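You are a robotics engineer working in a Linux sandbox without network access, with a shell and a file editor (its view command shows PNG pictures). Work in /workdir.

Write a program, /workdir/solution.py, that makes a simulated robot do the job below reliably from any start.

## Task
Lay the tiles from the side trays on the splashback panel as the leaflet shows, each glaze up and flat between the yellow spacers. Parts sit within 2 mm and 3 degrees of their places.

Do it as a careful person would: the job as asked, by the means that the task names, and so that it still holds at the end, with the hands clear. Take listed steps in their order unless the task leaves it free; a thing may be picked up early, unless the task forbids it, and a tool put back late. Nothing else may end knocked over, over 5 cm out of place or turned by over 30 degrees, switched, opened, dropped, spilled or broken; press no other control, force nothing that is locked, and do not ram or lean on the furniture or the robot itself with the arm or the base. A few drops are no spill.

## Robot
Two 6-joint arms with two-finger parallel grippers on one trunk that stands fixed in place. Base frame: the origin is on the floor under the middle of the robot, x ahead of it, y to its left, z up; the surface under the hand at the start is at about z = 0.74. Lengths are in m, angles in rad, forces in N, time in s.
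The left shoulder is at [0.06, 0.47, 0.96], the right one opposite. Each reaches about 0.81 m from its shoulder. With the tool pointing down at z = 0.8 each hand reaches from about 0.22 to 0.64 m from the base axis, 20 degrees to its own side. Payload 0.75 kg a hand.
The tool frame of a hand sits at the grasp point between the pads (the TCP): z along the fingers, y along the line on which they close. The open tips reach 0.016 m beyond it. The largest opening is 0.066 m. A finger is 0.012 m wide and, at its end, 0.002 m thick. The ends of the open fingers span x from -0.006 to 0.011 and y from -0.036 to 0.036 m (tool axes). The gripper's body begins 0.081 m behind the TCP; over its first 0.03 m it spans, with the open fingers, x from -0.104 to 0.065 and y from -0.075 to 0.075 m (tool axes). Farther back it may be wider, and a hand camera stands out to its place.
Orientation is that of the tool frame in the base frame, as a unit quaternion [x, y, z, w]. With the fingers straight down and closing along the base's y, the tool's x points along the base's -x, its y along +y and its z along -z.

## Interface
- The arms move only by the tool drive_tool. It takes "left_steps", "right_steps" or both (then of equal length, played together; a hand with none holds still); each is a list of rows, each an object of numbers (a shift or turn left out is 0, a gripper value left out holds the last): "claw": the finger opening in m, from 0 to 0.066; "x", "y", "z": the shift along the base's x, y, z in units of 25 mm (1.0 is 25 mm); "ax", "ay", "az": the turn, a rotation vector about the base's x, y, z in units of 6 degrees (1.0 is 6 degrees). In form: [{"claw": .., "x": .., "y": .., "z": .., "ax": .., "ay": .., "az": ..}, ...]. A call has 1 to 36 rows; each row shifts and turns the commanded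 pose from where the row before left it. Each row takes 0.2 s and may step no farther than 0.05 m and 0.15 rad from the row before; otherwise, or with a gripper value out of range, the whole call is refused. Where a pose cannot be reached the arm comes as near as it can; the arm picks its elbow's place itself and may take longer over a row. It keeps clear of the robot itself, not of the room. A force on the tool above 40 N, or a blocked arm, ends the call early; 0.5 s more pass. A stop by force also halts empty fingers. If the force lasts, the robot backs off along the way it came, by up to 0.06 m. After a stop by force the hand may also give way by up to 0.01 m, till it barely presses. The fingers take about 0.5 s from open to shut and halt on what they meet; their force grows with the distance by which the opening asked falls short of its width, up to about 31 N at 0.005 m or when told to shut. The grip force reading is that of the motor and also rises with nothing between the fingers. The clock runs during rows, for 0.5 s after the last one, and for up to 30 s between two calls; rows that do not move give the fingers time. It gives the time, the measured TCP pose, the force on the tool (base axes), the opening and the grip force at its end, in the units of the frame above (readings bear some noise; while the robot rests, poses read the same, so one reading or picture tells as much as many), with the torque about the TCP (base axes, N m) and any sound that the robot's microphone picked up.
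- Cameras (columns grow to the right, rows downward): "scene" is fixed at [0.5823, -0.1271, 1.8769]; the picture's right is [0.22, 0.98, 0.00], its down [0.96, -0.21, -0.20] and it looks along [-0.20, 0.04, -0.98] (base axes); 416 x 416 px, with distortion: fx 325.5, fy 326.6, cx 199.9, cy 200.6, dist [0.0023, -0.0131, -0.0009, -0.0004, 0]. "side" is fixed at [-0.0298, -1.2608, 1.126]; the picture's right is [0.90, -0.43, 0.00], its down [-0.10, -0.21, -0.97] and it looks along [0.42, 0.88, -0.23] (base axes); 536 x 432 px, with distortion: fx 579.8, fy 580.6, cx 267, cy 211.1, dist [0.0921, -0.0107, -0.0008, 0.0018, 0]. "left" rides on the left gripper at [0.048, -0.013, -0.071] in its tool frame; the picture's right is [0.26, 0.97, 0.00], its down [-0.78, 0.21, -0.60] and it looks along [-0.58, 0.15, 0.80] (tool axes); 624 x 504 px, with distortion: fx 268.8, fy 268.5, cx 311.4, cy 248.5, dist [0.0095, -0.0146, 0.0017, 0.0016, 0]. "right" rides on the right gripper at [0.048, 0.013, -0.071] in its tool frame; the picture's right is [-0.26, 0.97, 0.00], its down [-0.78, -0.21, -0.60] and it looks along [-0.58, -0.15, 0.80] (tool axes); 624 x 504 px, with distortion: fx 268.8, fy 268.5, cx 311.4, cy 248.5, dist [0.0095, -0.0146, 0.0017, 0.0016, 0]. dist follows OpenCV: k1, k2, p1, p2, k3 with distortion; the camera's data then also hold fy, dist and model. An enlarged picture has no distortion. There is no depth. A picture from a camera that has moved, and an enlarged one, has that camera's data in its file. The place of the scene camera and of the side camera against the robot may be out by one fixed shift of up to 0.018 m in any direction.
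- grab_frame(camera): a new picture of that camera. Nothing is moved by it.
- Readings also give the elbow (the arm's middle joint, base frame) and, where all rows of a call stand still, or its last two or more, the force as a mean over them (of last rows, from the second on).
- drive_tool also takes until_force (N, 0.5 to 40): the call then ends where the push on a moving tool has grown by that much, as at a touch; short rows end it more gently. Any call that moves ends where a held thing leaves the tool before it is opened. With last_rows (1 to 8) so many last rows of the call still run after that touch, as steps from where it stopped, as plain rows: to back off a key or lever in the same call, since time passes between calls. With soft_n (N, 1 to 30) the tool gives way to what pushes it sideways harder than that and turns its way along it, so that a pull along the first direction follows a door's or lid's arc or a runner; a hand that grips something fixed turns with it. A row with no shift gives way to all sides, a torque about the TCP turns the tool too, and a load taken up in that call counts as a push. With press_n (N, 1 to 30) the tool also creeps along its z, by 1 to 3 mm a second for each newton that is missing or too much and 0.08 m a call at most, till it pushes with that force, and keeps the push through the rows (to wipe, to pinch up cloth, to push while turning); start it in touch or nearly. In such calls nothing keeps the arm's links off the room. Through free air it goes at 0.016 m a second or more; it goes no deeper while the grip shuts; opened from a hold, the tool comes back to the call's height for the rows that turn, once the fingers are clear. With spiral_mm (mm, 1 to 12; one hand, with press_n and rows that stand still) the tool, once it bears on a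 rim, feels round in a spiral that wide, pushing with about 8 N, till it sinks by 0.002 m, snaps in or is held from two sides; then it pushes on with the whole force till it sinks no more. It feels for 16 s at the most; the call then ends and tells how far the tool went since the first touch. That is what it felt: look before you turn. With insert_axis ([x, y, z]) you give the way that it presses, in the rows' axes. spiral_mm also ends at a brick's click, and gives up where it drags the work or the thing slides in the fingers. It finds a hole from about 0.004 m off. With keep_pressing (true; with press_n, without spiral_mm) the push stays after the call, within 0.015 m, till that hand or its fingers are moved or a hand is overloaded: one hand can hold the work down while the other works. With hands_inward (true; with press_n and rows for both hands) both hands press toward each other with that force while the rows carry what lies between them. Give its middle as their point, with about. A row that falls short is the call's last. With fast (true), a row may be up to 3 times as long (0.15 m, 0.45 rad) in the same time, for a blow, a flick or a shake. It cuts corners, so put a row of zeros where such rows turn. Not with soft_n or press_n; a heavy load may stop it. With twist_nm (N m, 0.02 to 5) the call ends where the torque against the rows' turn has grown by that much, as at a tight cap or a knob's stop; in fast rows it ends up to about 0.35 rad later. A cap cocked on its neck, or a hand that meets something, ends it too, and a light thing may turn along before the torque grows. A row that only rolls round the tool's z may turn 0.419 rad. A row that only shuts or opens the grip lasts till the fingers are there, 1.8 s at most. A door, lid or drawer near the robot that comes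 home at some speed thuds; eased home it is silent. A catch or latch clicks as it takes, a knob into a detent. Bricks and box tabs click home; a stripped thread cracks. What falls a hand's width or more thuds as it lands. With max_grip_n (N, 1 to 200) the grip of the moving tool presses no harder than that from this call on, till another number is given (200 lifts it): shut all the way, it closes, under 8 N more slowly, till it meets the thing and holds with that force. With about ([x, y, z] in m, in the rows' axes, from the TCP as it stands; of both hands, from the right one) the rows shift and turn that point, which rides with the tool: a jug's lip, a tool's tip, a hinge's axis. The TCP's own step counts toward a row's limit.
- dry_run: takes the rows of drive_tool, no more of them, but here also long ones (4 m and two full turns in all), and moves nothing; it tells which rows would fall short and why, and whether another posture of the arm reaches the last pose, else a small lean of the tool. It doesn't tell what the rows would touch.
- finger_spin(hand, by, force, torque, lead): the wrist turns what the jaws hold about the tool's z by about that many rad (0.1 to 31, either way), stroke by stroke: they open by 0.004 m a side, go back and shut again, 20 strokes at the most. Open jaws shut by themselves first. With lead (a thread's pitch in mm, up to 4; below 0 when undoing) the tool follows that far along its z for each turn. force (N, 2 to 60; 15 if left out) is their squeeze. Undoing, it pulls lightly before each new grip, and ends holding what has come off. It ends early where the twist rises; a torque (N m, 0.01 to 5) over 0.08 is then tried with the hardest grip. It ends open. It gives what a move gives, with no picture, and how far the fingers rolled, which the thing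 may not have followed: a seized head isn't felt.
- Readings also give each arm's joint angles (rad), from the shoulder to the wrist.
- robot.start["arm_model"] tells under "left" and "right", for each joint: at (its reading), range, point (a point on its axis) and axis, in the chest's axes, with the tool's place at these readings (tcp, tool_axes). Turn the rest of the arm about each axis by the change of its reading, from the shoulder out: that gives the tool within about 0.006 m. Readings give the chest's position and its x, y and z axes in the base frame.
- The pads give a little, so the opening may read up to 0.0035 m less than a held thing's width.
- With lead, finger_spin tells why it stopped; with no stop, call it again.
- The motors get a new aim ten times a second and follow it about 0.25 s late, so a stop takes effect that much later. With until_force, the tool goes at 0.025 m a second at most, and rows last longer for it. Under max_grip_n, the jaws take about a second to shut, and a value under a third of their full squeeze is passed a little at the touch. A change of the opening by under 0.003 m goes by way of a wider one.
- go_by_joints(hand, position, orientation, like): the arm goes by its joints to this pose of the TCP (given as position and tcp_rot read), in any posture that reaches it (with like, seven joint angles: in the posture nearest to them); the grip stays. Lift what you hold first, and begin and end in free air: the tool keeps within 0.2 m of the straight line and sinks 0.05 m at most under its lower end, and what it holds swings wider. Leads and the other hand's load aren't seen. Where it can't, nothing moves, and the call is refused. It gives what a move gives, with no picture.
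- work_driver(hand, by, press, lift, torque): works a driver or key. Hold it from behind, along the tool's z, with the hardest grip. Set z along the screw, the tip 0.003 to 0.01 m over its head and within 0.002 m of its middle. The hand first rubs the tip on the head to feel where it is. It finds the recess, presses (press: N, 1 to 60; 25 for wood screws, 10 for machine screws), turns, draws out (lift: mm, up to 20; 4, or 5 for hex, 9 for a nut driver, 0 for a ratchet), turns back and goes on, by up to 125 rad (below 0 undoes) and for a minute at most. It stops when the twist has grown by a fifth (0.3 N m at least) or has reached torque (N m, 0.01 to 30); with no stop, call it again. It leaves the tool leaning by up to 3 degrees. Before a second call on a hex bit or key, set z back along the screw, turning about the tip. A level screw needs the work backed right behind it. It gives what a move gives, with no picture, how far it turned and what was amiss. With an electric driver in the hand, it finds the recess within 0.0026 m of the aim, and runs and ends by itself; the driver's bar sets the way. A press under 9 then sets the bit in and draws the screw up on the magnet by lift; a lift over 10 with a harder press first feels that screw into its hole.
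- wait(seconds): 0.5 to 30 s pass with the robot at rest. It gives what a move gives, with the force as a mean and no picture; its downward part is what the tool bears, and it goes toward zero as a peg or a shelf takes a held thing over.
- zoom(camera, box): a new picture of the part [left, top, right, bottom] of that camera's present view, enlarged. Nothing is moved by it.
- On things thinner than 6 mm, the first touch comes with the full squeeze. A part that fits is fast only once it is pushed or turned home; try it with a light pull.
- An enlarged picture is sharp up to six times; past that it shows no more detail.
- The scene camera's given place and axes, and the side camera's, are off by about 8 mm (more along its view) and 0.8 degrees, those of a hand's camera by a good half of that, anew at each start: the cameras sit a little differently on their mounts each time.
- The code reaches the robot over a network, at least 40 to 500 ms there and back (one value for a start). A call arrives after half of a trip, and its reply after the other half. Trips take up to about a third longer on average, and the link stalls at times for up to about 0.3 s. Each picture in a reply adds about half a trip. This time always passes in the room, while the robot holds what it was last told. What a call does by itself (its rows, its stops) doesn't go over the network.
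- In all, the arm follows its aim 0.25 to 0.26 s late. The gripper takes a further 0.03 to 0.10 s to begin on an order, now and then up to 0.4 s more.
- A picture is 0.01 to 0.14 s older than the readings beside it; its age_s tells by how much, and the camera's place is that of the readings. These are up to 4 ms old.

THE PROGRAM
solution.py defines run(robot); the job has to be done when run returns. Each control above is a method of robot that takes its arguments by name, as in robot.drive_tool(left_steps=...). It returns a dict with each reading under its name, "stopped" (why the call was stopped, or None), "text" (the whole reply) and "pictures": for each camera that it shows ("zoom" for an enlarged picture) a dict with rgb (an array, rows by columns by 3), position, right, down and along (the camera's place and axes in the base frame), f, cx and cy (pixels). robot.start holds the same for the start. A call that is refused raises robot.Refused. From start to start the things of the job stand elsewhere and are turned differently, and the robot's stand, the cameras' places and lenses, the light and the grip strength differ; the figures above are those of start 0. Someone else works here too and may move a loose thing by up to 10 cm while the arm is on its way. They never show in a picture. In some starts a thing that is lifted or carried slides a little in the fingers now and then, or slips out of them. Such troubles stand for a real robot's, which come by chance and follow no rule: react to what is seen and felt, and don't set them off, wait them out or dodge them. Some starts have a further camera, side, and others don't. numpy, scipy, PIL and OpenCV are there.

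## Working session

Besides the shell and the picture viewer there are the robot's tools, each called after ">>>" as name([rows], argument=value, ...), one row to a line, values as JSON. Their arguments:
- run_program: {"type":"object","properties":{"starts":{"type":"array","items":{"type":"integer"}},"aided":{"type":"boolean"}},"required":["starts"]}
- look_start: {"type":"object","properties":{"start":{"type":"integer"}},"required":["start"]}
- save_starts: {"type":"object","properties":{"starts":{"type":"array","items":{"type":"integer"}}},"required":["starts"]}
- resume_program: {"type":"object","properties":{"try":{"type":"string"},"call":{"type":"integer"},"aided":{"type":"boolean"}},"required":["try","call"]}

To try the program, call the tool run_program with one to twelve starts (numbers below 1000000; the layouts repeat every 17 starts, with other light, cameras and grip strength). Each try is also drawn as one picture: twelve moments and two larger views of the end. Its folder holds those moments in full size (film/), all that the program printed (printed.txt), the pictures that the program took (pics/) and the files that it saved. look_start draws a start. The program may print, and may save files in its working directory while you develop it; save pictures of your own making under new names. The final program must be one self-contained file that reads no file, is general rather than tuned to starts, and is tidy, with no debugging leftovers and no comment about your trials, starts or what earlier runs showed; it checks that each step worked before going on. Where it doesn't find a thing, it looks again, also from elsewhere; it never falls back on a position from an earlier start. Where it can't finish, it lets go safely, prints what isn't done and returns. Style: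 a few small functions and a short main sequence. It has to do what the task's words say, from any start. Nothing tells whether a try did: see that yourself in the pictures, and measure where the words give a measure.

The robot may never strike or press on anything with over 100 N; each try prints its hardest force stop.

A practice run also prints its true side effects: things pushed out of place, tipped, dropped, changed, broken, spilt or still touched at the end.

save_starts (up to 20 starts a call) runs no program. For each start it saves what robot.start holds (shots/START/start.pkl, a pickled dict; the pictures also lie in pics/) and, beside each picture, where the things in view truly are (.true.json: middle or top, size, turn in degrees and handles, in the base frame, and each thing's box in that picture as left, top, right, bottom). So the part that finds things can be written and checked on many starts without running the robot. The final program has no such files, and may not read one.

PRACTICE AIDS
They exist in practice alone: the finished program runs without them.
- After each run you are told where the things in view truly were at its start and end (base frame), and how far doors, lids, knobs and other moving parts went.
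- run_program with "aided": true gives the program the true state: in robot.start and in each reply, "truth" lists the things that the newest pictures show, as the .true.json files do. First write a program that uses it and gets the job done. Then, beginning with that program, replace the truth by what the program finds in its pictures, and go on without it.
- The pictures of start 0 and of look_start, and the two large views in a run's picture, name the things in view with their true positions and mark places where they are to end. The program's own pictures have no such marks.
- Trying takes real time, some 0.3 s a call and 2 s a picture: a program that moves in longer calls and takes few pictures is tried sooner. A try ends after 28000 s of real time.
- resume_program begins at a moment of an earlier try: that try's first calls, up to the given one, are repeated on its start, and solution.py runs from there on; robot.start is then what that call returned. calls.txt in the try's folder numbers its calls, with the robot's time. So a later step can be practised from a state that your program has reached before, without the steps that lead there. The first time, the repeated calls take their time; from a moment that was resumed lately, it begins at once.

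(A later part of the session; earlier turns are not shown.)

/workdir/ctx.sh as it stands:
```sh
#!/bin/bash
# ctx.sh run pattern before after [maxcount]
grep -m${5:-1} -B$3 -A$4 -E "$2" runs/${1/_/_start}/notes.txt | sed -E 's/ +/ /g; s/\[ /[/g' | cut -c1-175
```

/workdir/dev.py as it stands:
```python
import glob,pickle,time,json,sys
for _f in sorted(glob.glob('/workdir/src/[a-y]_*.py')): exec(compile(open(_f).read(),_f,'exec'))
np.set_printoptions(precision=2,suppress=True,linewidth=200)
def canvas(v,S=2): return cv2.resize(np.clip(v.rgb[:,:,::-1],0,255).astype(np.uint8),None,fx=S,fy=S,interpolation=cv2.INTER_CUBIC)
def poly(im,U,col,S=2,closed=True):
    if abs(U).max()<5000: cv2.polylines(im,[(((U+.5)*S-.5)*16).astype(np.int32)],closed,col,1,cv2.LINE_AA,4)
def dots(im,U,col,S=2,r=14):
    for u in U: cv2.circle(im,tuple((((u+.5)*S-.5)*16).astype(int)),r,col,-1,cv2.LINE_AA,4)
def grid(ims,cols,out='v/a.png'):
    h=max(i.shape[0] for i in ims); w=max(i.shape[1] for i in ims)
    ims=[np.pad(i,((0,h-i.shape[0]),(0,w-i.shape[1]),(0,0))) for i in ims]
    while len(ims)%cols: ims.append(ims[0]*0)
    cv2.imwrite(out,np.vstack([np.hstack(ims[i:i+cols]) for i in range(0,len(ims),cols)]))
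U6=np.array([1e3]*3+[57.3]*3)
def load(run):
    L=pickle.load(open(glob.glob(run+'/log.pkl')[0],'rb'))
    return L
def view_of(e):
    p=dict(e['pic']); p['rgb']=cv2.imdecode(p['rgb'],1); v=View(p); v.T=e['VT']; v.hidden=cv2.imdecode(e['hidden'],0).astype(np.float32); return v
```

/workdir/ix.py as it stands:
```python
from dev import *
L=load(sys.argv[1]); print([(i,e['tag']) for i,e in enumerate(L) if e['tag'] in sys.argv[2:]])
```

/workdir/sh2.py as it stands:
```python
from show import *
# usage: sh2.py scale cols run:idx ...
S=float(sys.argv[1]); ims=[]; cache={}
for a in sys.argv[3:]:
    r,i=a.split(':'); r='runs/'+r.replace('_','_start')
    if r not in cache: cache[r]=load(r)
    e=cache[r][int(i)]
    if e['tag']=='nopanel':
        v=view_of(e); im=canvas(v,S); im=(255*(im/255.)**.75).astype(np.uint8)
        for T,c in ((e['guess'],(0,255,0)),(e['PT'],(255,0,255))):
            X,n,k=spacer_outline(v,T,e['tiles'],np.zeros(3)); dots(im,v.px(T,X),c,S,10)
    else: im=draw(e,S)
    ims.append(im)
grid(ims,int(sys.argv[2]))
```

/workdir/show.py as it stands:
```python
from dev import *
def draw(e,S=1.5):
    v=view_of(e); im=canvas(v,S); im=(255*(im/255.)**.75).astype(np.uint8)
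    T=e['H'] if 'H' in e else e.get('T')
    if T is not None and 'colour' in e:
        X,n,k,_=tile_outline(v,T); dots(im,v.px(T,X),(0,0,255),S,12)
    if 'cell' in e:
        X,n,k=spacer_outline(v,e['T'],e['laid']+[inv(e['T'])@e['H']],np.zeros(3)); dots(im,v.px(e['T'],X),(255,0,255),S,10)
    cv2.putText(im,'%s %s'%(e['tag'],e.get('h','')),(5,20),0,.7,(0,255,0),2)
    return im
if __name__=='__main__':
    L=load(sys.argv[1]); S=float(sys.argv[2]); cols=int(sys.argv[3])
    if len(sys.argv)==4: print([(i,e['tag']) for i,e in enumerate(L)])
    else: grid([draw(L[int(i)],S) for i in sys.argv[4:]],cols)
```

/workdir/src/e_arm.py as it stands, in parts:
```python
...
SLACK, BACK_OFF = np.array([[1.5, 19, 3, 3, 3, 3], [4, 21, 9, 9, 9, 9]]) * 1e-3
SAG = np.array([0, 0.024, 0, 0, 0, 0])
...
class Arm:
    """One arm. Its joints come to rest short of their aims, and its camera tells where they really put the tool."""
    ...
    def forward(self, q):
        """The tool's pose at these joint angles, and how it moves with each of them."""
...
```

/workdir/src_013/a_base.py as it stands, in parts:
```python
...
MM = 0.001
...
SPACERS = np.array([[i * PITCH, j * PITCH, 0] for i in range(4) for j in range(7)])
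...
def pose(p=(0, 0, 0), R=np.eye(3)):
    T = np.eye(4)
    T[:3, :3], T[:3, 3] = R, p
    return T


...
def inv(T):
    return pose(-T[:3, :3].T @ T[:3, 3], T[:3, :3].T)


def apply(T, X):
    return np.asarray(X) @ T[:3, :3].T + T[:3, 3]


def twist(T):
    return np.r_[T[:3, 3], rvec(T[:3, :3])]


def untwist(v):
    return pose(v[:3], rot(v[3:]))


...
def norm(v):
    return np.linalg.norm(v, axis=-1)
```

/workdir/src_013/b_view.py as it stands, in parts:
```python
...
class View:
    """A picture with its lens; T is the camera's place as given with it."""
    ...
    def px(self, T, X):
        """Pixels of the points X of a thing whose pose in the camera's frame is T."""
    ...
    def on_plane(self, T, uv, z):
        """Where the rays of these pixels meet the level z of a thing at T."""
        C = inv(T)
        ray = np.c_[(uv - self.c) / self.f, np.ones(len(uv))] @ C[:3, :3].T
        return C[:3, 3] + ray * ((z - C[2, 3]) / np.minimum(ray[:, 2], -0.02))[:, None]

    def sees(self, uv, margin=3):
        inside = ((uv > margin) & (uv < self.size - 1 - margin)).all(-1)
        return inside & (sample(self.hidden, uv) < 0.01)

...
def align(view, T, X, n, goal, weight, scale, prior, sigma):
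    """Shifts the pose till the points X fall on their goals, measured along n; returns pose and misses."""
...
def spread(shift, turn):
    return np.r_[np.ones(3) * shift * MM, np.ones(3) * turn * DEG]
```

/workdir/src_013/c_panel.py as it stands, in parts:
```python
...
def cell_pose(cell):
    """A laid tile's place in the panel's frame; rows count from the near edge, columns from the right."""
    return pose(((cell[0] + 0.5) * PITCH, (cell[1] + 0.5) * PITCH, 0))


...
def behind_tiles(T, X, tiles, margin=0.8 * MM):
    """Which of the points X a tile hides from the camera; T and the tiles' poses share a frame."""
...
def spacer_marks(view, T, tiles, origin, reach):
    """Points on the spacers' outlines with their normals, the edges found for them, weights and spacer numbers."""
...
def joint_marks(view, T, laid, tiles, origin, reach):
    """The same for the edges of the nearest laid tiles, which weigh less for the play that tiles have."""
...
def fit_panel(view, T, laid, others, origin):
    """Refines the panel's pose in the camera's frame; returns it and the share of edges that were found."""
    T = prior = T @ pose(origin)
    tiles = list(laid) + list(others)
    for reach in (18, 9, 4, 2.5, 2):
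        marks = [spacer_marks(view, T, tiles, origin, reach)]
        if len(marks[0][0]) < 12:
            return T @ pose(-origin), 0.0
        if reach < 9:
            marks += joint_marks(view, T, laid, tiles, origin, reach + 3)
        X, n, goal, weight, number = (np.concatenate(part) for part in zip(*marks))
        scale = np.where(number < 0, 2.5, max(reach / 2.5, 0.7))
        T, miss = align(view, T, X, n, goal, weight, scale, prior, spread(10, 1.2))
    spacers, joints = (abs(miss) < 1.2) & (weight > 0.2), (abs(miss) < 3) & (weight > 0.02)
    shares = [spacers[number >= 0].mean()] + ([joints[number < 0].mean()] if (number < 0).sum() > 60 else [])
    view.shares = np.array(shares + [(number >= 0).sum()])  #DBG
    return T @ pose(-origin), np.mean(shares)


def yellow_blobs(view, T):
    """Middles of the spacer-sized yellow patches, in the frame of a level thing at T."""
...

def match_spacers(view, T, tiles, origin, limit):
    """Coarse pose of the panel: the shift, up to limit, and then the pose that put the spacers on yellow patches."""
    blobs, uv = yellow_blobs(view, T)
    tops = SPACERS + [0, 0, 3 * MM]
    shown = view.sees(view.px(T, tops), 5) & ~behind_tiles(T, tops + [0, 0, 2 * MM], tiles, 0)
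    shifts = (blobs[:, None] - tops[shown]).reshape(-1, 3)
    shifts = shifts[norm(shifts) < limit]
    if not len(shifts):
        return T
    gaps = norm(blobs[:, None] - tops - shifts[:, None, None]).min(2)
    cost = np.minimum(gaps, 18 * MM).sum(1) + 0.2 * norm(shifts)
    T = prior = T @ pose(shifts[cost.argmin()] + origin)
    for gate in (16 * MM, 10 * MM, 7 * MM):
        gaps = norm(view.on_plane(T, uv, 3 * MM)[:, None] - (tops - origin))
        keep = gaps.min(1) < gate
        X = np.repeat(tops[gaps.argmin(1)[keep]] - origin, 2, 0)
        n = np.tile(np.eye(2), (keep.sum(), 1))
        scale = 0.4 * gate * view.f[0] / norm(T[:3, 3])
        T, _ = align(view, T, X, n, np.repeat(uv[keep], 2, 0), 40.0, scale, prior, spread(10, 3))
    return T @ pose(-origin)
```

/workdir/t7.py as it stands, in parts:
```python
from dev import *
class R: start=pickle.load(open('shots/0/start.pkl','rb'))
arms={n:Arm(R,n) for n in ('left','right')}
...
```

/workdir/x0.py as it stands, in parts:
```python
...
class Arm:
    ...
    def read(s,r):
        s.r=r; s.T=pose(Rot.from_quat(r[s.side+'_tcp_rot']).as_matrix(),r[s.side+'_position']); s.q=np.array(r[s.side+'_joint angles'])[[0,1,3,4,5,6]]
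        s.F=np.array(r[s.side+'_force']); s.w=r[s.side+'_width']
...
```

```bash
cd /workdir && du -sh runs/014_start5; ls runs/014_start5/pics | head -30; df -h /workdir | tail -1; grep -h "first fix" runs/01[234]*/notes.txt | sed -E 's/ +/ /g' | cut -c1-130
```

```text
1.4G	runs/014_start5
000_left.json
000_left.png
000_right.json
000_right.png
000_scene.json
000_scene.png
000_side.json
000_side.png
007_zoom.json
007_zoom.png
011_zoom.json
011_zoom.png
013_zoom.json
013_zoom.png
016_right.json
016_right.png
023_zoom.json
023_zoom.png
025_zoom.json
025_zoom.png
028_left.json
028_left.png
032_zoom.json
032_zoom.png
033_zoom.json
033_zoom.png
034_zoom.json
034_zoom.png
037_right.json
037_right.png
/dev/vda        252G  6.0G   76G   8% /
first fix right panel 0.97 16 [ -3.58 31.53 7.76 10.82 1.62 -42.08 4.4 -3.27 1.01]
first fix left panel 1.00 13 [ 8.43 26.04 2.34 -70.71 -11.55 -16.36 1.4 4.93 -0.87]
first fix right panel 0.97 13 [ 19.28 39.68 0.49 -44.23 14.56 -73.92 3.21 11.22 1.28]
first fix left panel 0.99 13 [ 3.62 22.9 5.82 -10.79 -26.8 -32.23 -8.02 10.61 -3.85]
first fix right panel 0.99 15 [ 0.16 35.74 -4.41 11.88 31.64 36.93 2.98 9.21 -0.3 ]
first fix left panel 1.00 13 [ -0.68 23.3 11.01 -11.31 -33.48 6.37 -8.39 13.13 -3.21]
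first fix right panel 0.99 17 [ 5.06 16.47 6.43 4.29 -29.08 70.06 -15.49 -6.21 -5.67]
first fix left panel 0.99 14 [-17.1 30.43 2.01 21.72 8.59 -21.31 -8.26 -4.91 -1.71]
first fix right panel 0.93 [ 0.99 0.87 263. ] [ -3.5 4.77 6.28 8.92 3.2 -42.4 4.63 -2.86 1.5 ]
first fix left panel 0.97 [ 1. 0.94 201. ] [ 8.8 -1.29 1.02 -66.93 -10. -21.54 1.08 4.79 -0.5 ]
first fix right panel 0.94 [ 0.99 0.89 241. ] [-22.08 -16.98 36.77 65.17 -44.23 -4.47 -9.54 -30.99 -0.56]
first fix left panel 0.90 [ 1. 0.8 218. ] [-23.86 13.87 -4.88 59.87 36.99 -24.06 3.15 -29.09 0.68]
first fix right panel 0.94 [ 0.99 0.89 229. ] [ 19.36 12.34 -2.19 -49.17 12.25 -74.14 3.58 11.7 1.56]
first fix left panel 0.92 [ 1. 0.84 201. ] [ 4.94 -4.27 4.45 -9.24 -24.63 -31.52 -7.16 10.46 -3.11]
first fix right panel 0.97 [ 0.99 0.95 254. ] [ 1.99 -1.42 4.48 37.76 3.51 10.14 -2.99 -2.08 0.44]
first fix left panel 0.90 [ 1. 0.8 213. ] [-16.13 0.36 5.14 51.84 -11.01 19.63 -8.92 0.25 -2.13]
first fix right panel 0.99 [ 1. 0.97 229. ] [ -8.65 -1.79 11.31 -35.57 -20.16 -28.9 -2.1 -11.62 -1.98]
first fix left panel 0.95 [ 1. 0.91 208. ] [ -1.39 7.68 0.01 -20.56 26.13 55.96 15.21 -16.02 4.06]
first fix right panel 0.96 [ 1. 0.93 204. ] [-18.28 1.72 8.08 -35.94 -24.84 -70.13 7.51 -13.6 -0.19]
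first fix left panel 0.94 [ 1. 0.89 215. ] [ -8.36 7.68 -3.65 19.13 -25.43 -11.54 16.05 -28.15 0.07]
first fix right panel 0.93 [ 0.99 0.87 264. ] [ -3.47 4.52 6.44 8.51 1.32 -43.22 4.48 -3.18 1.43]
first fix left panel 0.97 [ 1. 0.93 192. ] [ 8.49 -1.85 0.43 -64.96 -9.41 -22.91 1.01 4.46 -0.42]
first fix right panel 0.90 [ 1. 0.79 224. ] [ -2.67 10.16 5.15 -46.35 48.76 -40.1 5.5 2.94 2.35]
first fix left panel 0.93 [ 1. 0.85 207. ] [ -1.55 6.45 -6.69 29.42 10.72 -66.62 -1.44 -8.15 -2.71]
first fix right panel 0.99 [ 0.99 0.99 249. ] [ 2.02 -1.35 4.31 37.33 5.19 11.01 -2.85 -1.69 0.57]
first fix left panel 0.88 [ 0.97 0.8 215. ] [-15.7 0.27 4.95 50.25 -11.7 19.84 -8.66 0.27 -2.15]
first fix right panel 0.83 [ 0.89 0.77 226. ] [ 14.79 20.08 -25.39 -40.22 3.01 -42.45 15.31 22.04 -0.11]
first fix left panel 0.98 [ 1. 0.95 209. ] [ -8.02 7.34 -2.84 18.4 -25.82 -11.26 16.65 -28.7 0.35]
first fix right panel 0.94 [ 1. 0.88 285. ] [ 15.95 -10.1 21.69 37.56 -12.09 6.81 -17.79 -12.89 -0.65]
first fix left panel 0.92 [ 1. 0.83 234. ] [-13.45 -3.87 17.46 -29.21 20.98 -38.36 -15.46 4.2 -0.21]
first fix right panel 0.95 [ 0.99 0.9 163. ] [ -3.08 6.03 12.32 -27.35 -22.98 -112.76 7.83 -11.69 2.89]
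first fix left panel 0.96 [ 1. 0.91 209. ] [ -4.6 6.57 0.48 2.13 -12.19 19.14 10.56 -16.42 0.68]
```

```bash
cd /workdir && python3 - <<'EOF'
from dev import *
ims=[cv2.imread('runs/014_start5/pics/016_right.png'),cv2.imread('runs/014_start5/pics/028_left.png')]
grid(ims,2)
EOF
cat runs/014_start5/pics/016_right.json | head -40 | tr -d ' \n'; echo; grep -h "^panel" runs/01[34]*/notes.txt; head -c 600 runs/014_start5/calls.txt
```

```text
{"position":[0.4416,-0.1043,0.8907],"right":[0.2316,0.9655,0.1191],"down":[0.4058,-0.2071,0.8902],"along":[0.8841,-0.1579,-0.4397],"f":268.8,"cx":311.4,"cy":248.5,"fy":268.5,"dist":[0.0095,-0.0146,0.0017,0.0016,0],"model":"radial","age_s":0.049}
panel [ 424.51 -219.22  761.      0.      0.      0.85]
panel [ 411.75 -245.85  761.      0.      0.     -0.77]
panel [ 420.37 -204.01  761.      0.      0.     -0.03]
panel [ 411.75 -162.67  761.      0.      0.     -0.26]
panel [ 425.14 -236.3   761.      0.      0.     -0.48]
panel [ 438.52 -243.94  761.      0.      0.     -0.36]
panel [ 424.48 -219.26  761.      0.      0.      0.83]
panel [ 420.08 -220.6   761.      0.      0.     -0.1 ]
panel [ 411.74 -162.7   761.      0.      0.     -0.25]
panel [ 438.49 -243.9   761.      0.      0.     -0.37]
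panel 0.55 [  0.41   0.69 140.  ]
panel 0.39 [  0.37   0.42 163.  ]
panel 0.38 [  0.36   0.4  165.  ]
panel 0.41 [  0.37   0.45 163.  ]
panel 0.41 [  0.37   0.45 166.  ]
panel 0.36 [  0.37   0.36 162.  ]
panel [ 390.31 -169.09  761.      0.      0.      0.15]
panel 0.00 0
panel [ 431.05 -283.33  761.      0.      0.      0.04]
panel 0.16 [  0.09   0.11 268.  ]
1 1.6 s drive_tool
2 6.9 s drive_tool
3 8.7 s drive_tool
4 15.2 s drive_tool
5 15.7 s zoom
6 22.5 s drive_tool
7 24.4 s drive_tool
8 24.8 s zoom
9 27.0 s drive_tool
10 27.4 s zoom
11 31.8 s drive_tool
12 32.2 s grab_frame
13 34.4 s drive_tool
14 41.4 s drive_tool
15 47.9 s drive_tool
16 49.8 s drive_tool
17 50.3 s zoom
18 52.5 s drive_tool
19 52.9 s zoom
20 57.5 s drive_tool
21 58.0 s grab_frame
22 60.1 s drive_tool
23 67.8 s drive_tool
24 68.2 s zoom
25 69.7 s zoom
26 71.1 s zoom
27 79.1 s drive_tool
28 79.5 s grab_frame
29 81.6 s drive_tool
30 87.6 s drive_tool
31 88.0 s zoom
32 89.4 s zoom
```

View /workdir/v/a.png

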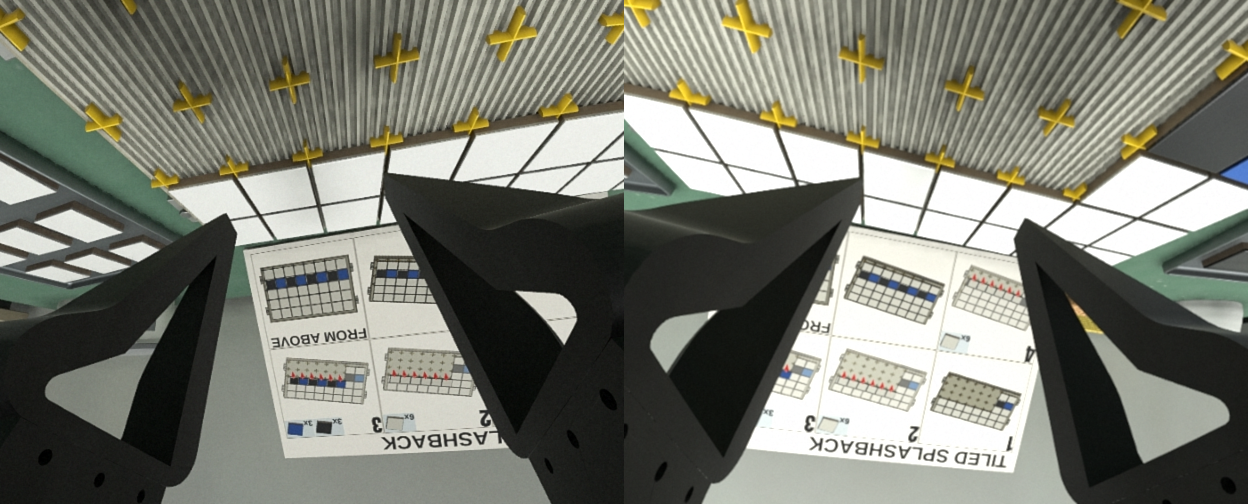

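```bash
cd /workdir && rm -rf runs/014_start5/log.pkl; find runs/014_start5/pics -name '*' -newer runs/014_start5/pics/037_right.json -type f -delete; ./ctx.sh 014_6 "spacers were not" 14 4 1; echo; ./ctx.sh 014_2 "did not get down" 8 3 1; python3 ix.py runs/014_start6 nopanel;  python3 ix.py runs/014_start7 nopanel
```

```text
 pick 1 1.00 [1.72 1.42 0.77] [0.22 -0.09 0.09] white [73. 78. 75.] [57. 52. 43.] [5.3, 0.2, 2.6]
 held 1.00 0.00 [0.02 -0.12 0.12 -0.13 0. -0.16] depth 4.3 0.0468
MOVE (2, 5) white left direct [331.78 0. 0. ] lean 18 back 1 t 192.2
 spot 1.00 [0.32 2.04 0.34 -0.28 -0.23 -0.27] 0.24
 pick 0 1.00 [-0.06 1.44 0.49] [-0.22 -0.07 0. ] white [64. 73. 68.] [49. 48. 39.] [-1.3, 1.8, 4.0]
 pick 1 1.00 [-0.57 0.29 0.77] [-0.23 -0.01 -0.06] white [52. 60. 56.] [41. 40. 32.] [1.6, -2.5, 4.0]
 held 0.91 0.00 [0.25 0.09 0.31 0.12 -0.03 0.01] depth 4.5 0.0468
 held 0.88 0.95 [-0.01 -0.04 0. 0.02 -0.01 -0. ] depth 4.5 0.0468
 lay 0 roll 0 panel 0.93 [0.98 0.87 64. ] [-2.78 2.89 -0.08 -0.47 -0.17 -0.12] aside 2.94 above 2.9 [-2.0, 2.0, 3.7] 1.051
 held 0.69 0.76 [-0.02 -0.03 0.02 0.03 -0.02 -0.01] depth 4.6 0.0468
 lay 1 roll 0 panel 0.86 [1. 0.73 76. ] [-0.94 0.64 -3.03 0.39 0.31 0.05] aside 0.96 above 0.0 [-11.9, 9.9, 1.6] 1.107
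 held 0.93 0.00 [-0.05 0.04 -0. 0.04 0.04 -0.03] depth 4.5 0.0468
 lay 2 roll 0 panel 0.85 [0.89 0.43 88. ] [0.41 -0.28 -0.33 0.23 0.15 0.08] aside 0.44 above 2.6 [-4.7, 4.3, 4.6] 1.120
panel 0.00 0
TROUBLE the spacers were not seen 307.3
survey 14 whi*0.518,0.113(0.75 2.37 0.98) unshown []
MOVE (2, 5) white left direct [518.35 113.4 -90.01] lean 18 back 1 t 315.2
 examine 0.86 [6.73 0.38 -0.38 -1.76 -6.87 -0.88]
 on panel [128.78 281.76 1.33 -6.5 -5.5 -90.37]

 level 0.56 [0.35 -0.02 0.06 -0. -0.01 -0. ]
 laid 0.73 panel 0.87 [0.99 0.75 82. ] [0.67 0. 0.23 -0.04 1.75 -0.03] white
MOVE (0, 1) white right direct [460.5 -481.66 12. ] lean 18 back 1 t 930.9
 spot 1.00 [1.06 -0.67 0.4 0.14 -0.05 1.18] 0.44
 pick 0 1.00 [-0.53 1.91 11.01] [0.18 0.26 -0.09] white [69. 71. 68.] [50. 46. 38.] [-3.3, -1.0, 4.6]
 pick 1 1.00 [0.89 0.33 7.23] [0.02 -0.21 0.02] white [55. 58. 55.] [42. 38. 31.] [-1.4, -0.4, 5.6]
 pick 2 1.00 [2.34 -0.29 8.83] [-0.05 0.11 -0.1 ] white [55. 58. 56.] [42. 38. 31.] [2.3, -0.9, 4.9]
 pick 3 1.00 [2.2 0.03 8.69] [0.03 0.04 -0.06] white [60. 62. 60.] [45. 41. 34.] [2.7, -0.7, 5.1]
TROUBLE the fingers did not get down beside a tile 1117.0
survey 3 unshown []
MOVE (0, 1) white right direct [460.5 -481.66 -78.01] lean 18 back 1 t 1123.9
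 spot 1.00 [3.47 -0.62 1.2 0.2 0.03 1.31] 1.21
[(56, 'nopanel')]
[(0, 'nopanel')]
```

```bash
cd /workdir && cat > t4.py <<'EOF'
from dev import *
np.set_printoptions(precision=1)
class R: start=pickle.load(open('shots/0/start.pkl','rb'))
G=pickle.load(open('runs/%s/lags.pkl'%sys.argv[1].replace('_','_start'),'rb'))
k=0; arms={n:Arm(R,n) for n in ('left','right')}
lo,hi=int(sys.argv[2]),int(sys.argv[3]); thr=float(sys.argv[4]) if len(sys.argv)>4 else 0
for name,lead,q,way,aim,got,rise,w,F in G:
    a=arms[name]; A,B=a.forward(got)[0],a.forward(q)[0]; d=(A-B)[:3,3]*1e3
    if lo<=k<hi and abs(d).max()>=thr: print(k,name[0],lead,(q*1e3).round(),'miss',d,'aimclip',((aim-(q-SAG+way*SLACK))*1e3).round(),'H'*(w<.05),F)
    k+=1
print(k)
EOF
python3 t4.py 014_2 0 1000 6 | cut -c1-190 | tail -40
```

```text
0 r 18 [-1036.    69.  1722.     0.  1351.  -250.] miss [-0.3  1.5  7.6] aimclip [0. 0. 0. 0. 0. 0.]  [0.0, -1.3, 3.7]
1 l 18 [1036.   69. 1722.   -0. 1351.  250.] miss [-0.6 -0.7  6.4] aimclip [0. 0. 0. 0. 0. 0.]  [0.3, 1.2, 6.6]
27 l 24 [1039.   75. 1710.  -27. 1360.  218.] miss [ 1.5 -2.8  6.3] aimclip [0. 0. 0. 0. 0. 0.]  [0.8, 1.1, 5.8]
43 r 23 [-1018.    72.  1712.   -23.  1349.  -248.] miss [ 1.6  6.7 20. ] aimclip [0. 0. 0. 0. 0. 0.] H [0.5, -1.2, 6.1]
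53 r 15 [  27.  824. 1315.   86.  696. -329.] miss [ 1.4  1.7 14.2] aimclip [0. 0. 0. 0. 0. 0.]  [3.6, -0.5, 3.8]
54 r 0 [  30.  922. 1279.  101.  635. -346.] miss [-0.3  1.1 10.2] aimclip [0. 0. 0. 0. 0. 0.]  [1.2, -0.1, 4.8]
55 r 15 [-1015.    74.  1710.   -23.  1350.  -248.] miss [1.8 2.6 8. ] aimclip [0. 0. 0. 0. 0. 0.]  [0.4, -0.1, 5.2]
165 r 24 [-1012.    75.  1709.   -29.  1352.  -241.] miss [ 3.   5.6 15.8] aimclip [0. 0. 0. 0. 0. 0.] H [1.4, -0.2, 5.9]
168 r 14 [ 148.  609. 1713.   77.  508. -266.] miss [0.9 1.2 9.7] aimclip [0. 0. 0. 0. 0. 0.]  [0.7, -0.3, 4.3]
169 r 0 [ 148.  716. 1690.  105.  426. -292.] miss [-0.8 -0.   6.9] aimclip [0. 0. 0. 0. 0. 0.]  [2.2, 1.0, 5.0]
182 r 21 [-1012.    76.  1708.   -29.  1353.  -241.] miss [ 0.8  5.6 18.9] aimclip [0. 0. 0. 0. 0. 0.] H [1.5, -1.7, 4.8]
189 l 24 [1026.   78. 1705.  -46. 1368.  199.] miss [ 1.9 -5.6 10.9] aimclip [0. 0. 0. 0. 0. 0.] H [1.4, 1.6, 5.5]
215 r 12 [ -70.  480. 1940.  182.  423. -473.] miss [-0.1  2.5 17.3] aimclip [0. 0. 0. 0. 0. 0.]  [1.5, -0.5, 5.1]
216 r 0 [ -71.  604. 1914.  266.  332. -578.] miss [-1.9  2.4 11.5] aimclip [0. 0. 0. 0. 0. 0.]  [-3.3, -1.0, 4.6]
217 r 0 [ -68.  632. 1921.  297.  293. -610.] miss [-0.7 -0.3  8.8] aimclip [0. 0. 0. 0. 0. 0.]  [0.4, 0.1, 5.1]
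218 r 0 [ -68.  632. 1921.  297.  293. -610.] miss [-1.6 -1.1  8. ] aimclip [0. 0. 0. 0. 0. 0.]  [-2.3, -0.2, 5.3]
219 r 0 [ -68.  632. 1921.  297.  293. -610.] miss [ 1.3 -1.   8.4] aimclip [0. 0. 0. 0. 0. 0.]  [-0.7, -1.0, 4.9]
220 r 0 [ -68.  632. 1921.  297.  293. -610.] miss [1.  0.4 7.6] aimclip [0. 0. 0. 0. 0. 0.]  [-1.4, -0.4, 5.6]
221 r 0 [ -67.  632. 1917.  285.  299. -598.] miss [0.2 1.  8.6] aimclip [0. 0. 0. 0. 0. 0.]  [-0.5, -0.2, 5.6]
222 r 0 [ -67.  632. 1917.  285.  299. -598.] miss [0.7 1.3 8.4] aimclip [0. 0. 0. 0. 0. 0.]  [0.2, 0.2, 4.7]
223 r 0 [ -67.  632. 1917.  285.  299. -598.] miss [-1.  -2.2  8.7] aimclip [0. 0. 0. 0. 0. 0.]  [0.7, 0.0, 3.9]
224 r 0 [ -67.  632. 1917.  285.  299. -598.] miss [2.3 0.5 9.1] aimclip [0. 0. 0. 0. 0. 0.]  [2.3, -0.9, 4.9]
225 r 0 [ -67.  632. 1918.  290.  298. -603.] miss [-0.8 -0.2  9.4] aimclip [0. 0. 0. 0. 0. 0.]  [-0.5, -0.2, 5.1]
226 r 0 [ -67.  632. 1918.  290.  298. -603.] miss [-0.4  0.   7.9] aimclip [0. 0. 0. 0. 0. 0.]  [0.9, -0.8, 5.9]
227 r 0 [ -67.  632. 1918.  290.  298. -603.] miss [-2.3  0.4  7.6] aimclip [0. 0. 0. 0. 0. 0.]  [-4.6, -0.2, 5.4]
228 r 0 [ -67.  632. 1918.  290.  298. -603.] miss [2.1 0.3 8.7] aimclip [0. 0. 0. 0. 0. 0.]  [2.7, -0.7, 5.1]
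229 r 12 [-1012.    76.  1707.   -29.  1353.  -242.] miss [ 2.  -0.2  9.3] aimclip [0. 0. 0. 0. 0. 0.]  [-1.1, -1.2, 5.0]
230 r 13 [ 153.  619. 1699. -456.  846. 1790.] miss [-1.8 -1.4  8.9] aimclip [0. 0. 0. 0. 0. 0.]  [-3.1, -0.8, 4.1]
242 r 16 [-1012.    77.  1706.   -30.  1353.  -241.] miss [ 2.1  4.9 12.3] aimclip [0. 0. 0. 0. 0. 0.] H [0.0, -1.3, 5.1]
243 r 15 [ 407.  590. 1704. -428.  925. 1953.] miss [0.4 3.1 7.9] aimclip [0. 0. 0. 0. 0. 0.]  [0.8, 1.0, 4.0]
263 r 19 [-1012.    78.  1705.   -31.  1353.  -243.] miss [2.3 3.  9.1] aimclip [0. 0. 0. 0. 0. 0.] H [0.9, -0.9, 4.3]
273
```

```bash
cd /workdir && python3 sh2.py 1.0 2 014_6:55 014_6:56 014_7:0 014_6:60; python3 ix.py runs/014_start6 laid examine | cut -c1-200;  ./ctx.sh 014_6 "spacers were not" 0 10 1
```

```text
[(10, 'laid'), (18, 'laid'), (30, 'laid'), (38, 'laid'), (44, 'examine'), (60, 'examine'), (61, 'laid'), (69, 'laid'), (77, 'laid'), (90, 'laid'), (98, 'laid'), (110, 'laid'), (118, 'laid'), (131, 'la
TROUBLE the spacers were not seen 307.3
survey 14 whi*0.518,0.113(0.75 2.37 0.98) unshown []
MOVE (2, 5) white left direct [518.35 113.4 -90.01] lean 18 back 1 t 315.2
 examine 0.86 [6.73 0.38 -0.38 -1.76 -6.87 -0.88]
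 on panel [128.78 281.76 1.33 -6.5 -5.5 -90.37]
 level 0.94 [0.09 -0.21 0.05 -0.01 0. 0.11]
 laid 0.94 panel 0.89 [0.97 0.8 136. ] [0.09 -0.21 0.05 -0.01 0. 0.11] black
MOVE (2, 0) white right direct [552. -352.32 15. ] lean 18 back 1 t 281.7
 spot 1.00 [-0.19 -0.38 -0.03 0.31 0.29 -2.21] 0.20
 pick 0 1.00 [-2.6 -0.3 -0.38] [0.26 -0.21 0.21] white [59. 63. 61.] [42. 40. 34.] [-0.5, -0.3, 4.4]
 pick 1 1.00 [-0.29 0.72 -1.02] [-0.04 -0.04 -0.06] white [61. 64. 64.] [46. 43. 36.] [-0.3, 0.1, 4.6]
```

View /workdir/v/a.png

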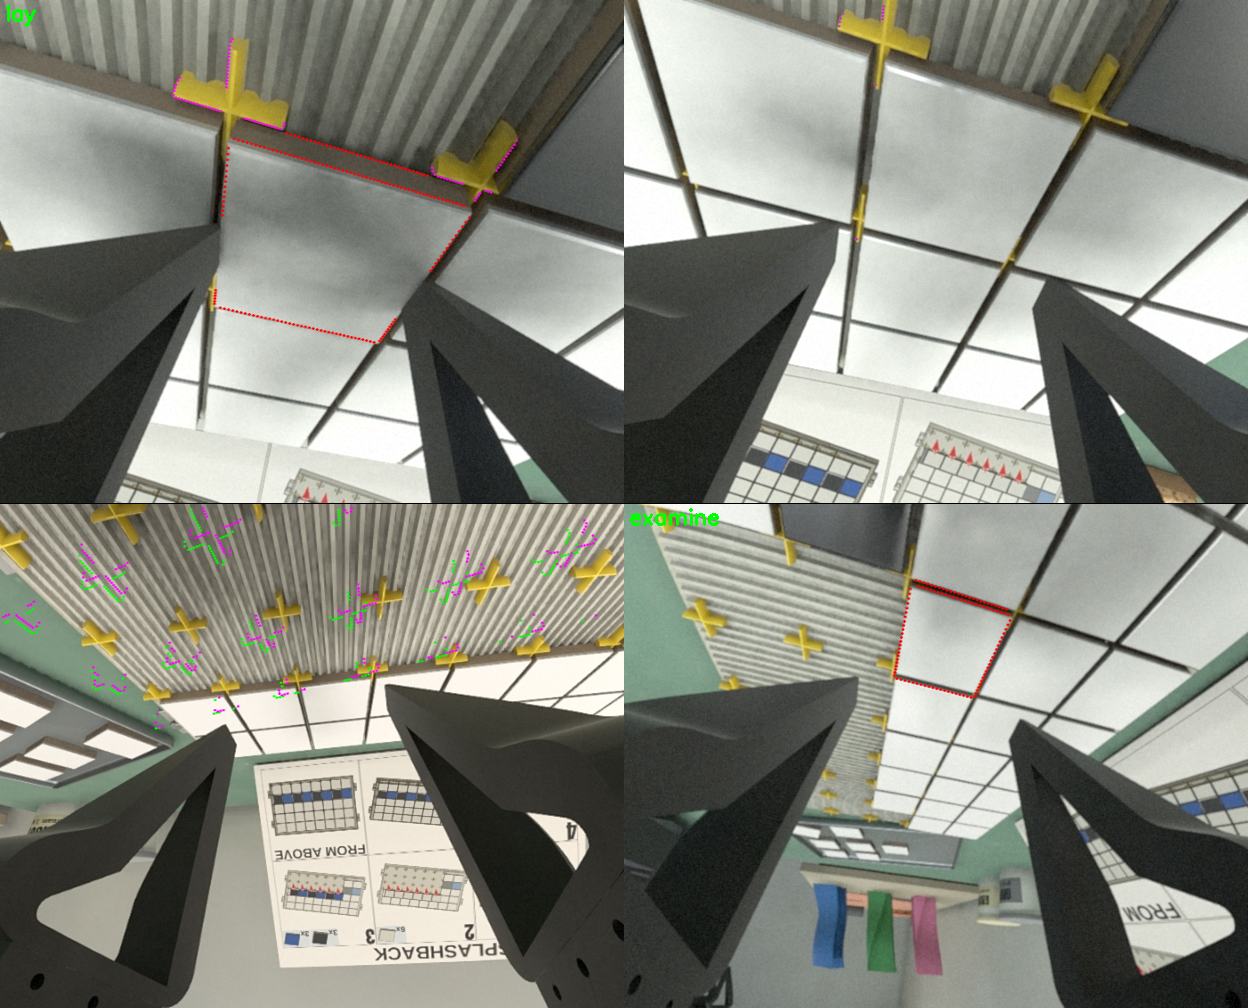

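```bash
cd /workdir && python3 - <<'EOF'
def sub(path, old, new, count=1):
    s=open(path).read()
    assert old in s, (path, old)
    open(path,'w').write(s.replace(old,new,count))
C='src/c_panel.py'
s=open(C).read()
s=s[:s.index("def match_spacers")]+'''def pair_spacers(view, T, uv, tops):
    """Refines the pose by pairing each yellow patch with the nearest spacer."""
    prior = T
    for gate in np.array([22, 16, 10, 7]) * MM:
        gaps = norm(view.on_plane(T, uv, 3 * MM)[:, None] - tops)
        keep = gaps.min(1) < gate
        X, n = np.repeat(tops[gaps.argmin(1)[keep]], 2, 0), np.tile(np.eye(2), (keep.sum(), 1))
        scale = 0.4 * gate * view.f[0] / norm(T[:3, 3])
        T, _ = align(view, T, X, n, np.repeat(uv[keep], 2, 0), 40.0, scale, prior, spread(10, 3))
    return T


def match_spacers(view, T, tiles, origin, limit):
    """Coarse pose of the panel, up to limit from T: the one that leaves fewest spacers and yellow patches unpaired."""
    uv, tops, tries = yellow_blobs(view, T)[1], SPACERS + [0, 0, 3 * MM], [(np.inf, T)]
    steps = np.arange(-(limit // 0.015), limit // 0.015 + 1) * 0.015
    for x, y in itertools.product(steps, repeat=2) if len(uv) else ():
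        P = pair_spacers(view, T @ pose(origin + [x, y, 0]), uv, tops - origin) @ pose(-origin)
        gaps = np.minimum(norm(view.on_plane(P, uv, 3 * MM)[:, None] - tops), 10 * MM)
        shown = view.sees(view.px(P, tops), 8) & ~behind_tiles(P, tops + [0, 0, 2 * MM], tiles, 0)
        moved = norm(apply(P, origin) - apply(T, origin))
        if moved < 1.3 * limit:
            tries.append((gaps.min(1).sum() + (gaps.min(0) - 4 * MM)[shown].clip(0).sum() + 0.1 * moved, P))
    return min(tries, key=lambda t: t[0])[1]
'''
open(C,'w').write(s)
sub(C,'''        marks = [spacer_marks(view, T, tiles, origin, reach)]
        if len(marks[0][0]) < 12:
            return T @ pose(-origin), 0.0
        if reach < 9:
            marks += joint_marks(view, T, laid, tiles, origin, reach + 3)
        X, n, goal, weight, number = (np.concatenate(part) for part in zip(*marks))
''','''        marks = [spacer_marks(view, T, tiles, origin, reach)]
        if reach < 9 or len(marks[0][0]) < 20:
            marks += joint_marks(view, T, laid, tiles, origin, min(reach + 3, 9))
        X, n, goal, weight, number = (np.concatenate(part) for part in zip(*marks))
''')
sub(C,'''    shares = [spacers[number >= 0].mean()] + ([joints[number < 0].mean()] if (number < 0).sum() > 60 else [])
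''','''    shares = [found.mean() for found, least in ((spacers[number >= 0], 20), (joints[number < 0], 60)) if len(found) > least]
''')
sub(C,"    return T @ pose(-origin), np.mean(shares)\n","    return T @ pose(-origin), np.mean(shares or 0)\n")
EOF
cat > t13.py <<'EOF'
from dev import *
import re
from PIL import Image
from multiprocessing import Pool
cv2.setNumThreads(1)
laid=[cell_pose((r,c)) for r in range(5) for c in range(8) if r>2 or c>5]
def job(a):
    run,name=a
    f=sorted(glob.glob(run+'/pics/*_%s.json'%name))[1]
    pic=json.load(open(f)); pic['rgb']=np.array(Image.open(f[:-4]+'png').convert('RGB'))
    v=View(pic); v.hidden[230:]=1
    p=[float(x) for x in re.search(r'panel \[(.*?)\]',open(run+'/notes.txt').read()).group(1).split()]
    P=untwist(np.array(p)/U6); near=cell_pose((1,2 if name=='right' else 4))[:3,3]
    t=time.time(); G=inv(v.T)@P; T0,s0=fit_panel(v,match_spacers(v,G,laid,near,.05),laid,(),near); t=time.time()-t
    rng=np.random.default_rng(1); ok=0; N=8
    for k in range(N):
        G2=T0@pose(near)@untwist(rng.uniform(-1,1,6)*[.035,.035,.015,.06,.06,.11])@pose(-near)
        T,s=fit_panel(v,match_spacers(v,G2,laid,near,.05),laid,(),near)
        ok+=norm(apply(T,near)-apply(T0,near))<.003
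    return '%s %s %.2f %s ok %d/%d %.1fs'%(run[5:],name,s0,twist(inv(G@pose(near))@T0@pose(near))*U6,ok,N,t)
with Pool(4) as p:
    for r in p.map(job,[(r,n) for r in sorted(glob.glob('runs/013_*')+glob.glob('runs/014_*')) for n in('right','left')]): print(r)
EOF
nproc; python3 t13.py
```

```text
2
013_start0 right 0.88 [-2.49 15.74  5.62  1.56 -0.81 -1.47] ok 8/8 1.5s
013_start0 left 0.89 [ 9.15 -1.02 -5.69  3.56 -3.25 -2.48] ok 8/8 1.4s
013_start1 right 0.84 [10.78 29.23  2.21 -3.54 -1.97  2.09] ok 8/8 1.3s
013_start1 left 0.87 [-1.21 12.12 -3.43 -3.83  1.6  -0.62] ok 8/8 1.4s
013_start13 right 0.83 [-10.65  -5.23  -1.43   4.74   1.3   -5.36] ok 8/8 1.5s
013_start13 left 0.85 [-0.47 -3.14 -6.44  2.58  0.37 -1.63] ok 8/8 1.5s
013_start2 right 0.82 [ 1.95 -1.21  1.71 -1.44 -2.05  1.81] ok 8/8 1.6s
013_start2 left 0.86 [ 3.5   5.18 -6.38 -2.09  2.49  3.48] ok 8/8 1.4s
013_start3 right 0.92 [-10.06  21.1   -1.31   1.21   1.46  -2.39] ok 8/8 1.8s
013_start3 left 0.91 [-5.44 10.83 -4.63 -2.03 -2.08  2.3 ] ok 8/8 1.4s
013_start5 right 0.88 [-17.83  24.02  -3.27   2.31   1.91  -3.7 ] ok 8/8 1.6s
013_start5 left 0.94 [-21.38  37.06  -1.39   0.48   1.63   0.17] ok 8/8 1.4s
014_start0 right 0.89 [-2.52 15.73  5.57  1.56 -0.83 -1.43] ok 8/8 1.8s
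014_start0 left 0.91 [ 9.51 -1.03 -5.38  3.5  -3.29 -2.42] ok 8/8 1.4s
014_start10 right 0.85 [-12.25  20.39   7.16   5.21   0.27  -1.68] ok 8/8 1.7s
014_start10 left 0.91 [ 0.11  5.9  -1.8   0.84  1.12 -2.96] ok 8/8 1.3s
014_start2 right 0.83 [ 2.05 -1.39  1.82 -1.43 -2.04  1.8 ] ok 8/8 1.4s
014_start2 left 0.87 [ 3.13  4.85 -6.3  -2.08  2.51  3.44] ok 8/8 1.4s
014_start5 right 0.91 [-17.91  24.28  -3.28   2.34   1.92  -3.66] ok 8/8 1.4s
014_start5 left 0.97 [-22.11  37.35  -1.63   0.47   1.67   0.13] ok 8/8 1.4s
014_start6 right 0.69 [31.21  5.52  6.82 -1.91 -1.69 -0.15] ok 8/8 1.4s
014_start6 left 0.79 [27.26 -6.04  5.25  0.56 -2.21 -2.93] ok 8/8 1.4s
014_start7 right 0.88 [-6.95 17.9   0.86  3.38  0.53 -6.53] ok 8/8 1.4s
014_start7 left 0.95 [-6.01 22.55  1.53  0.11  0.17  1.54] ok 8/8 1.4s
```

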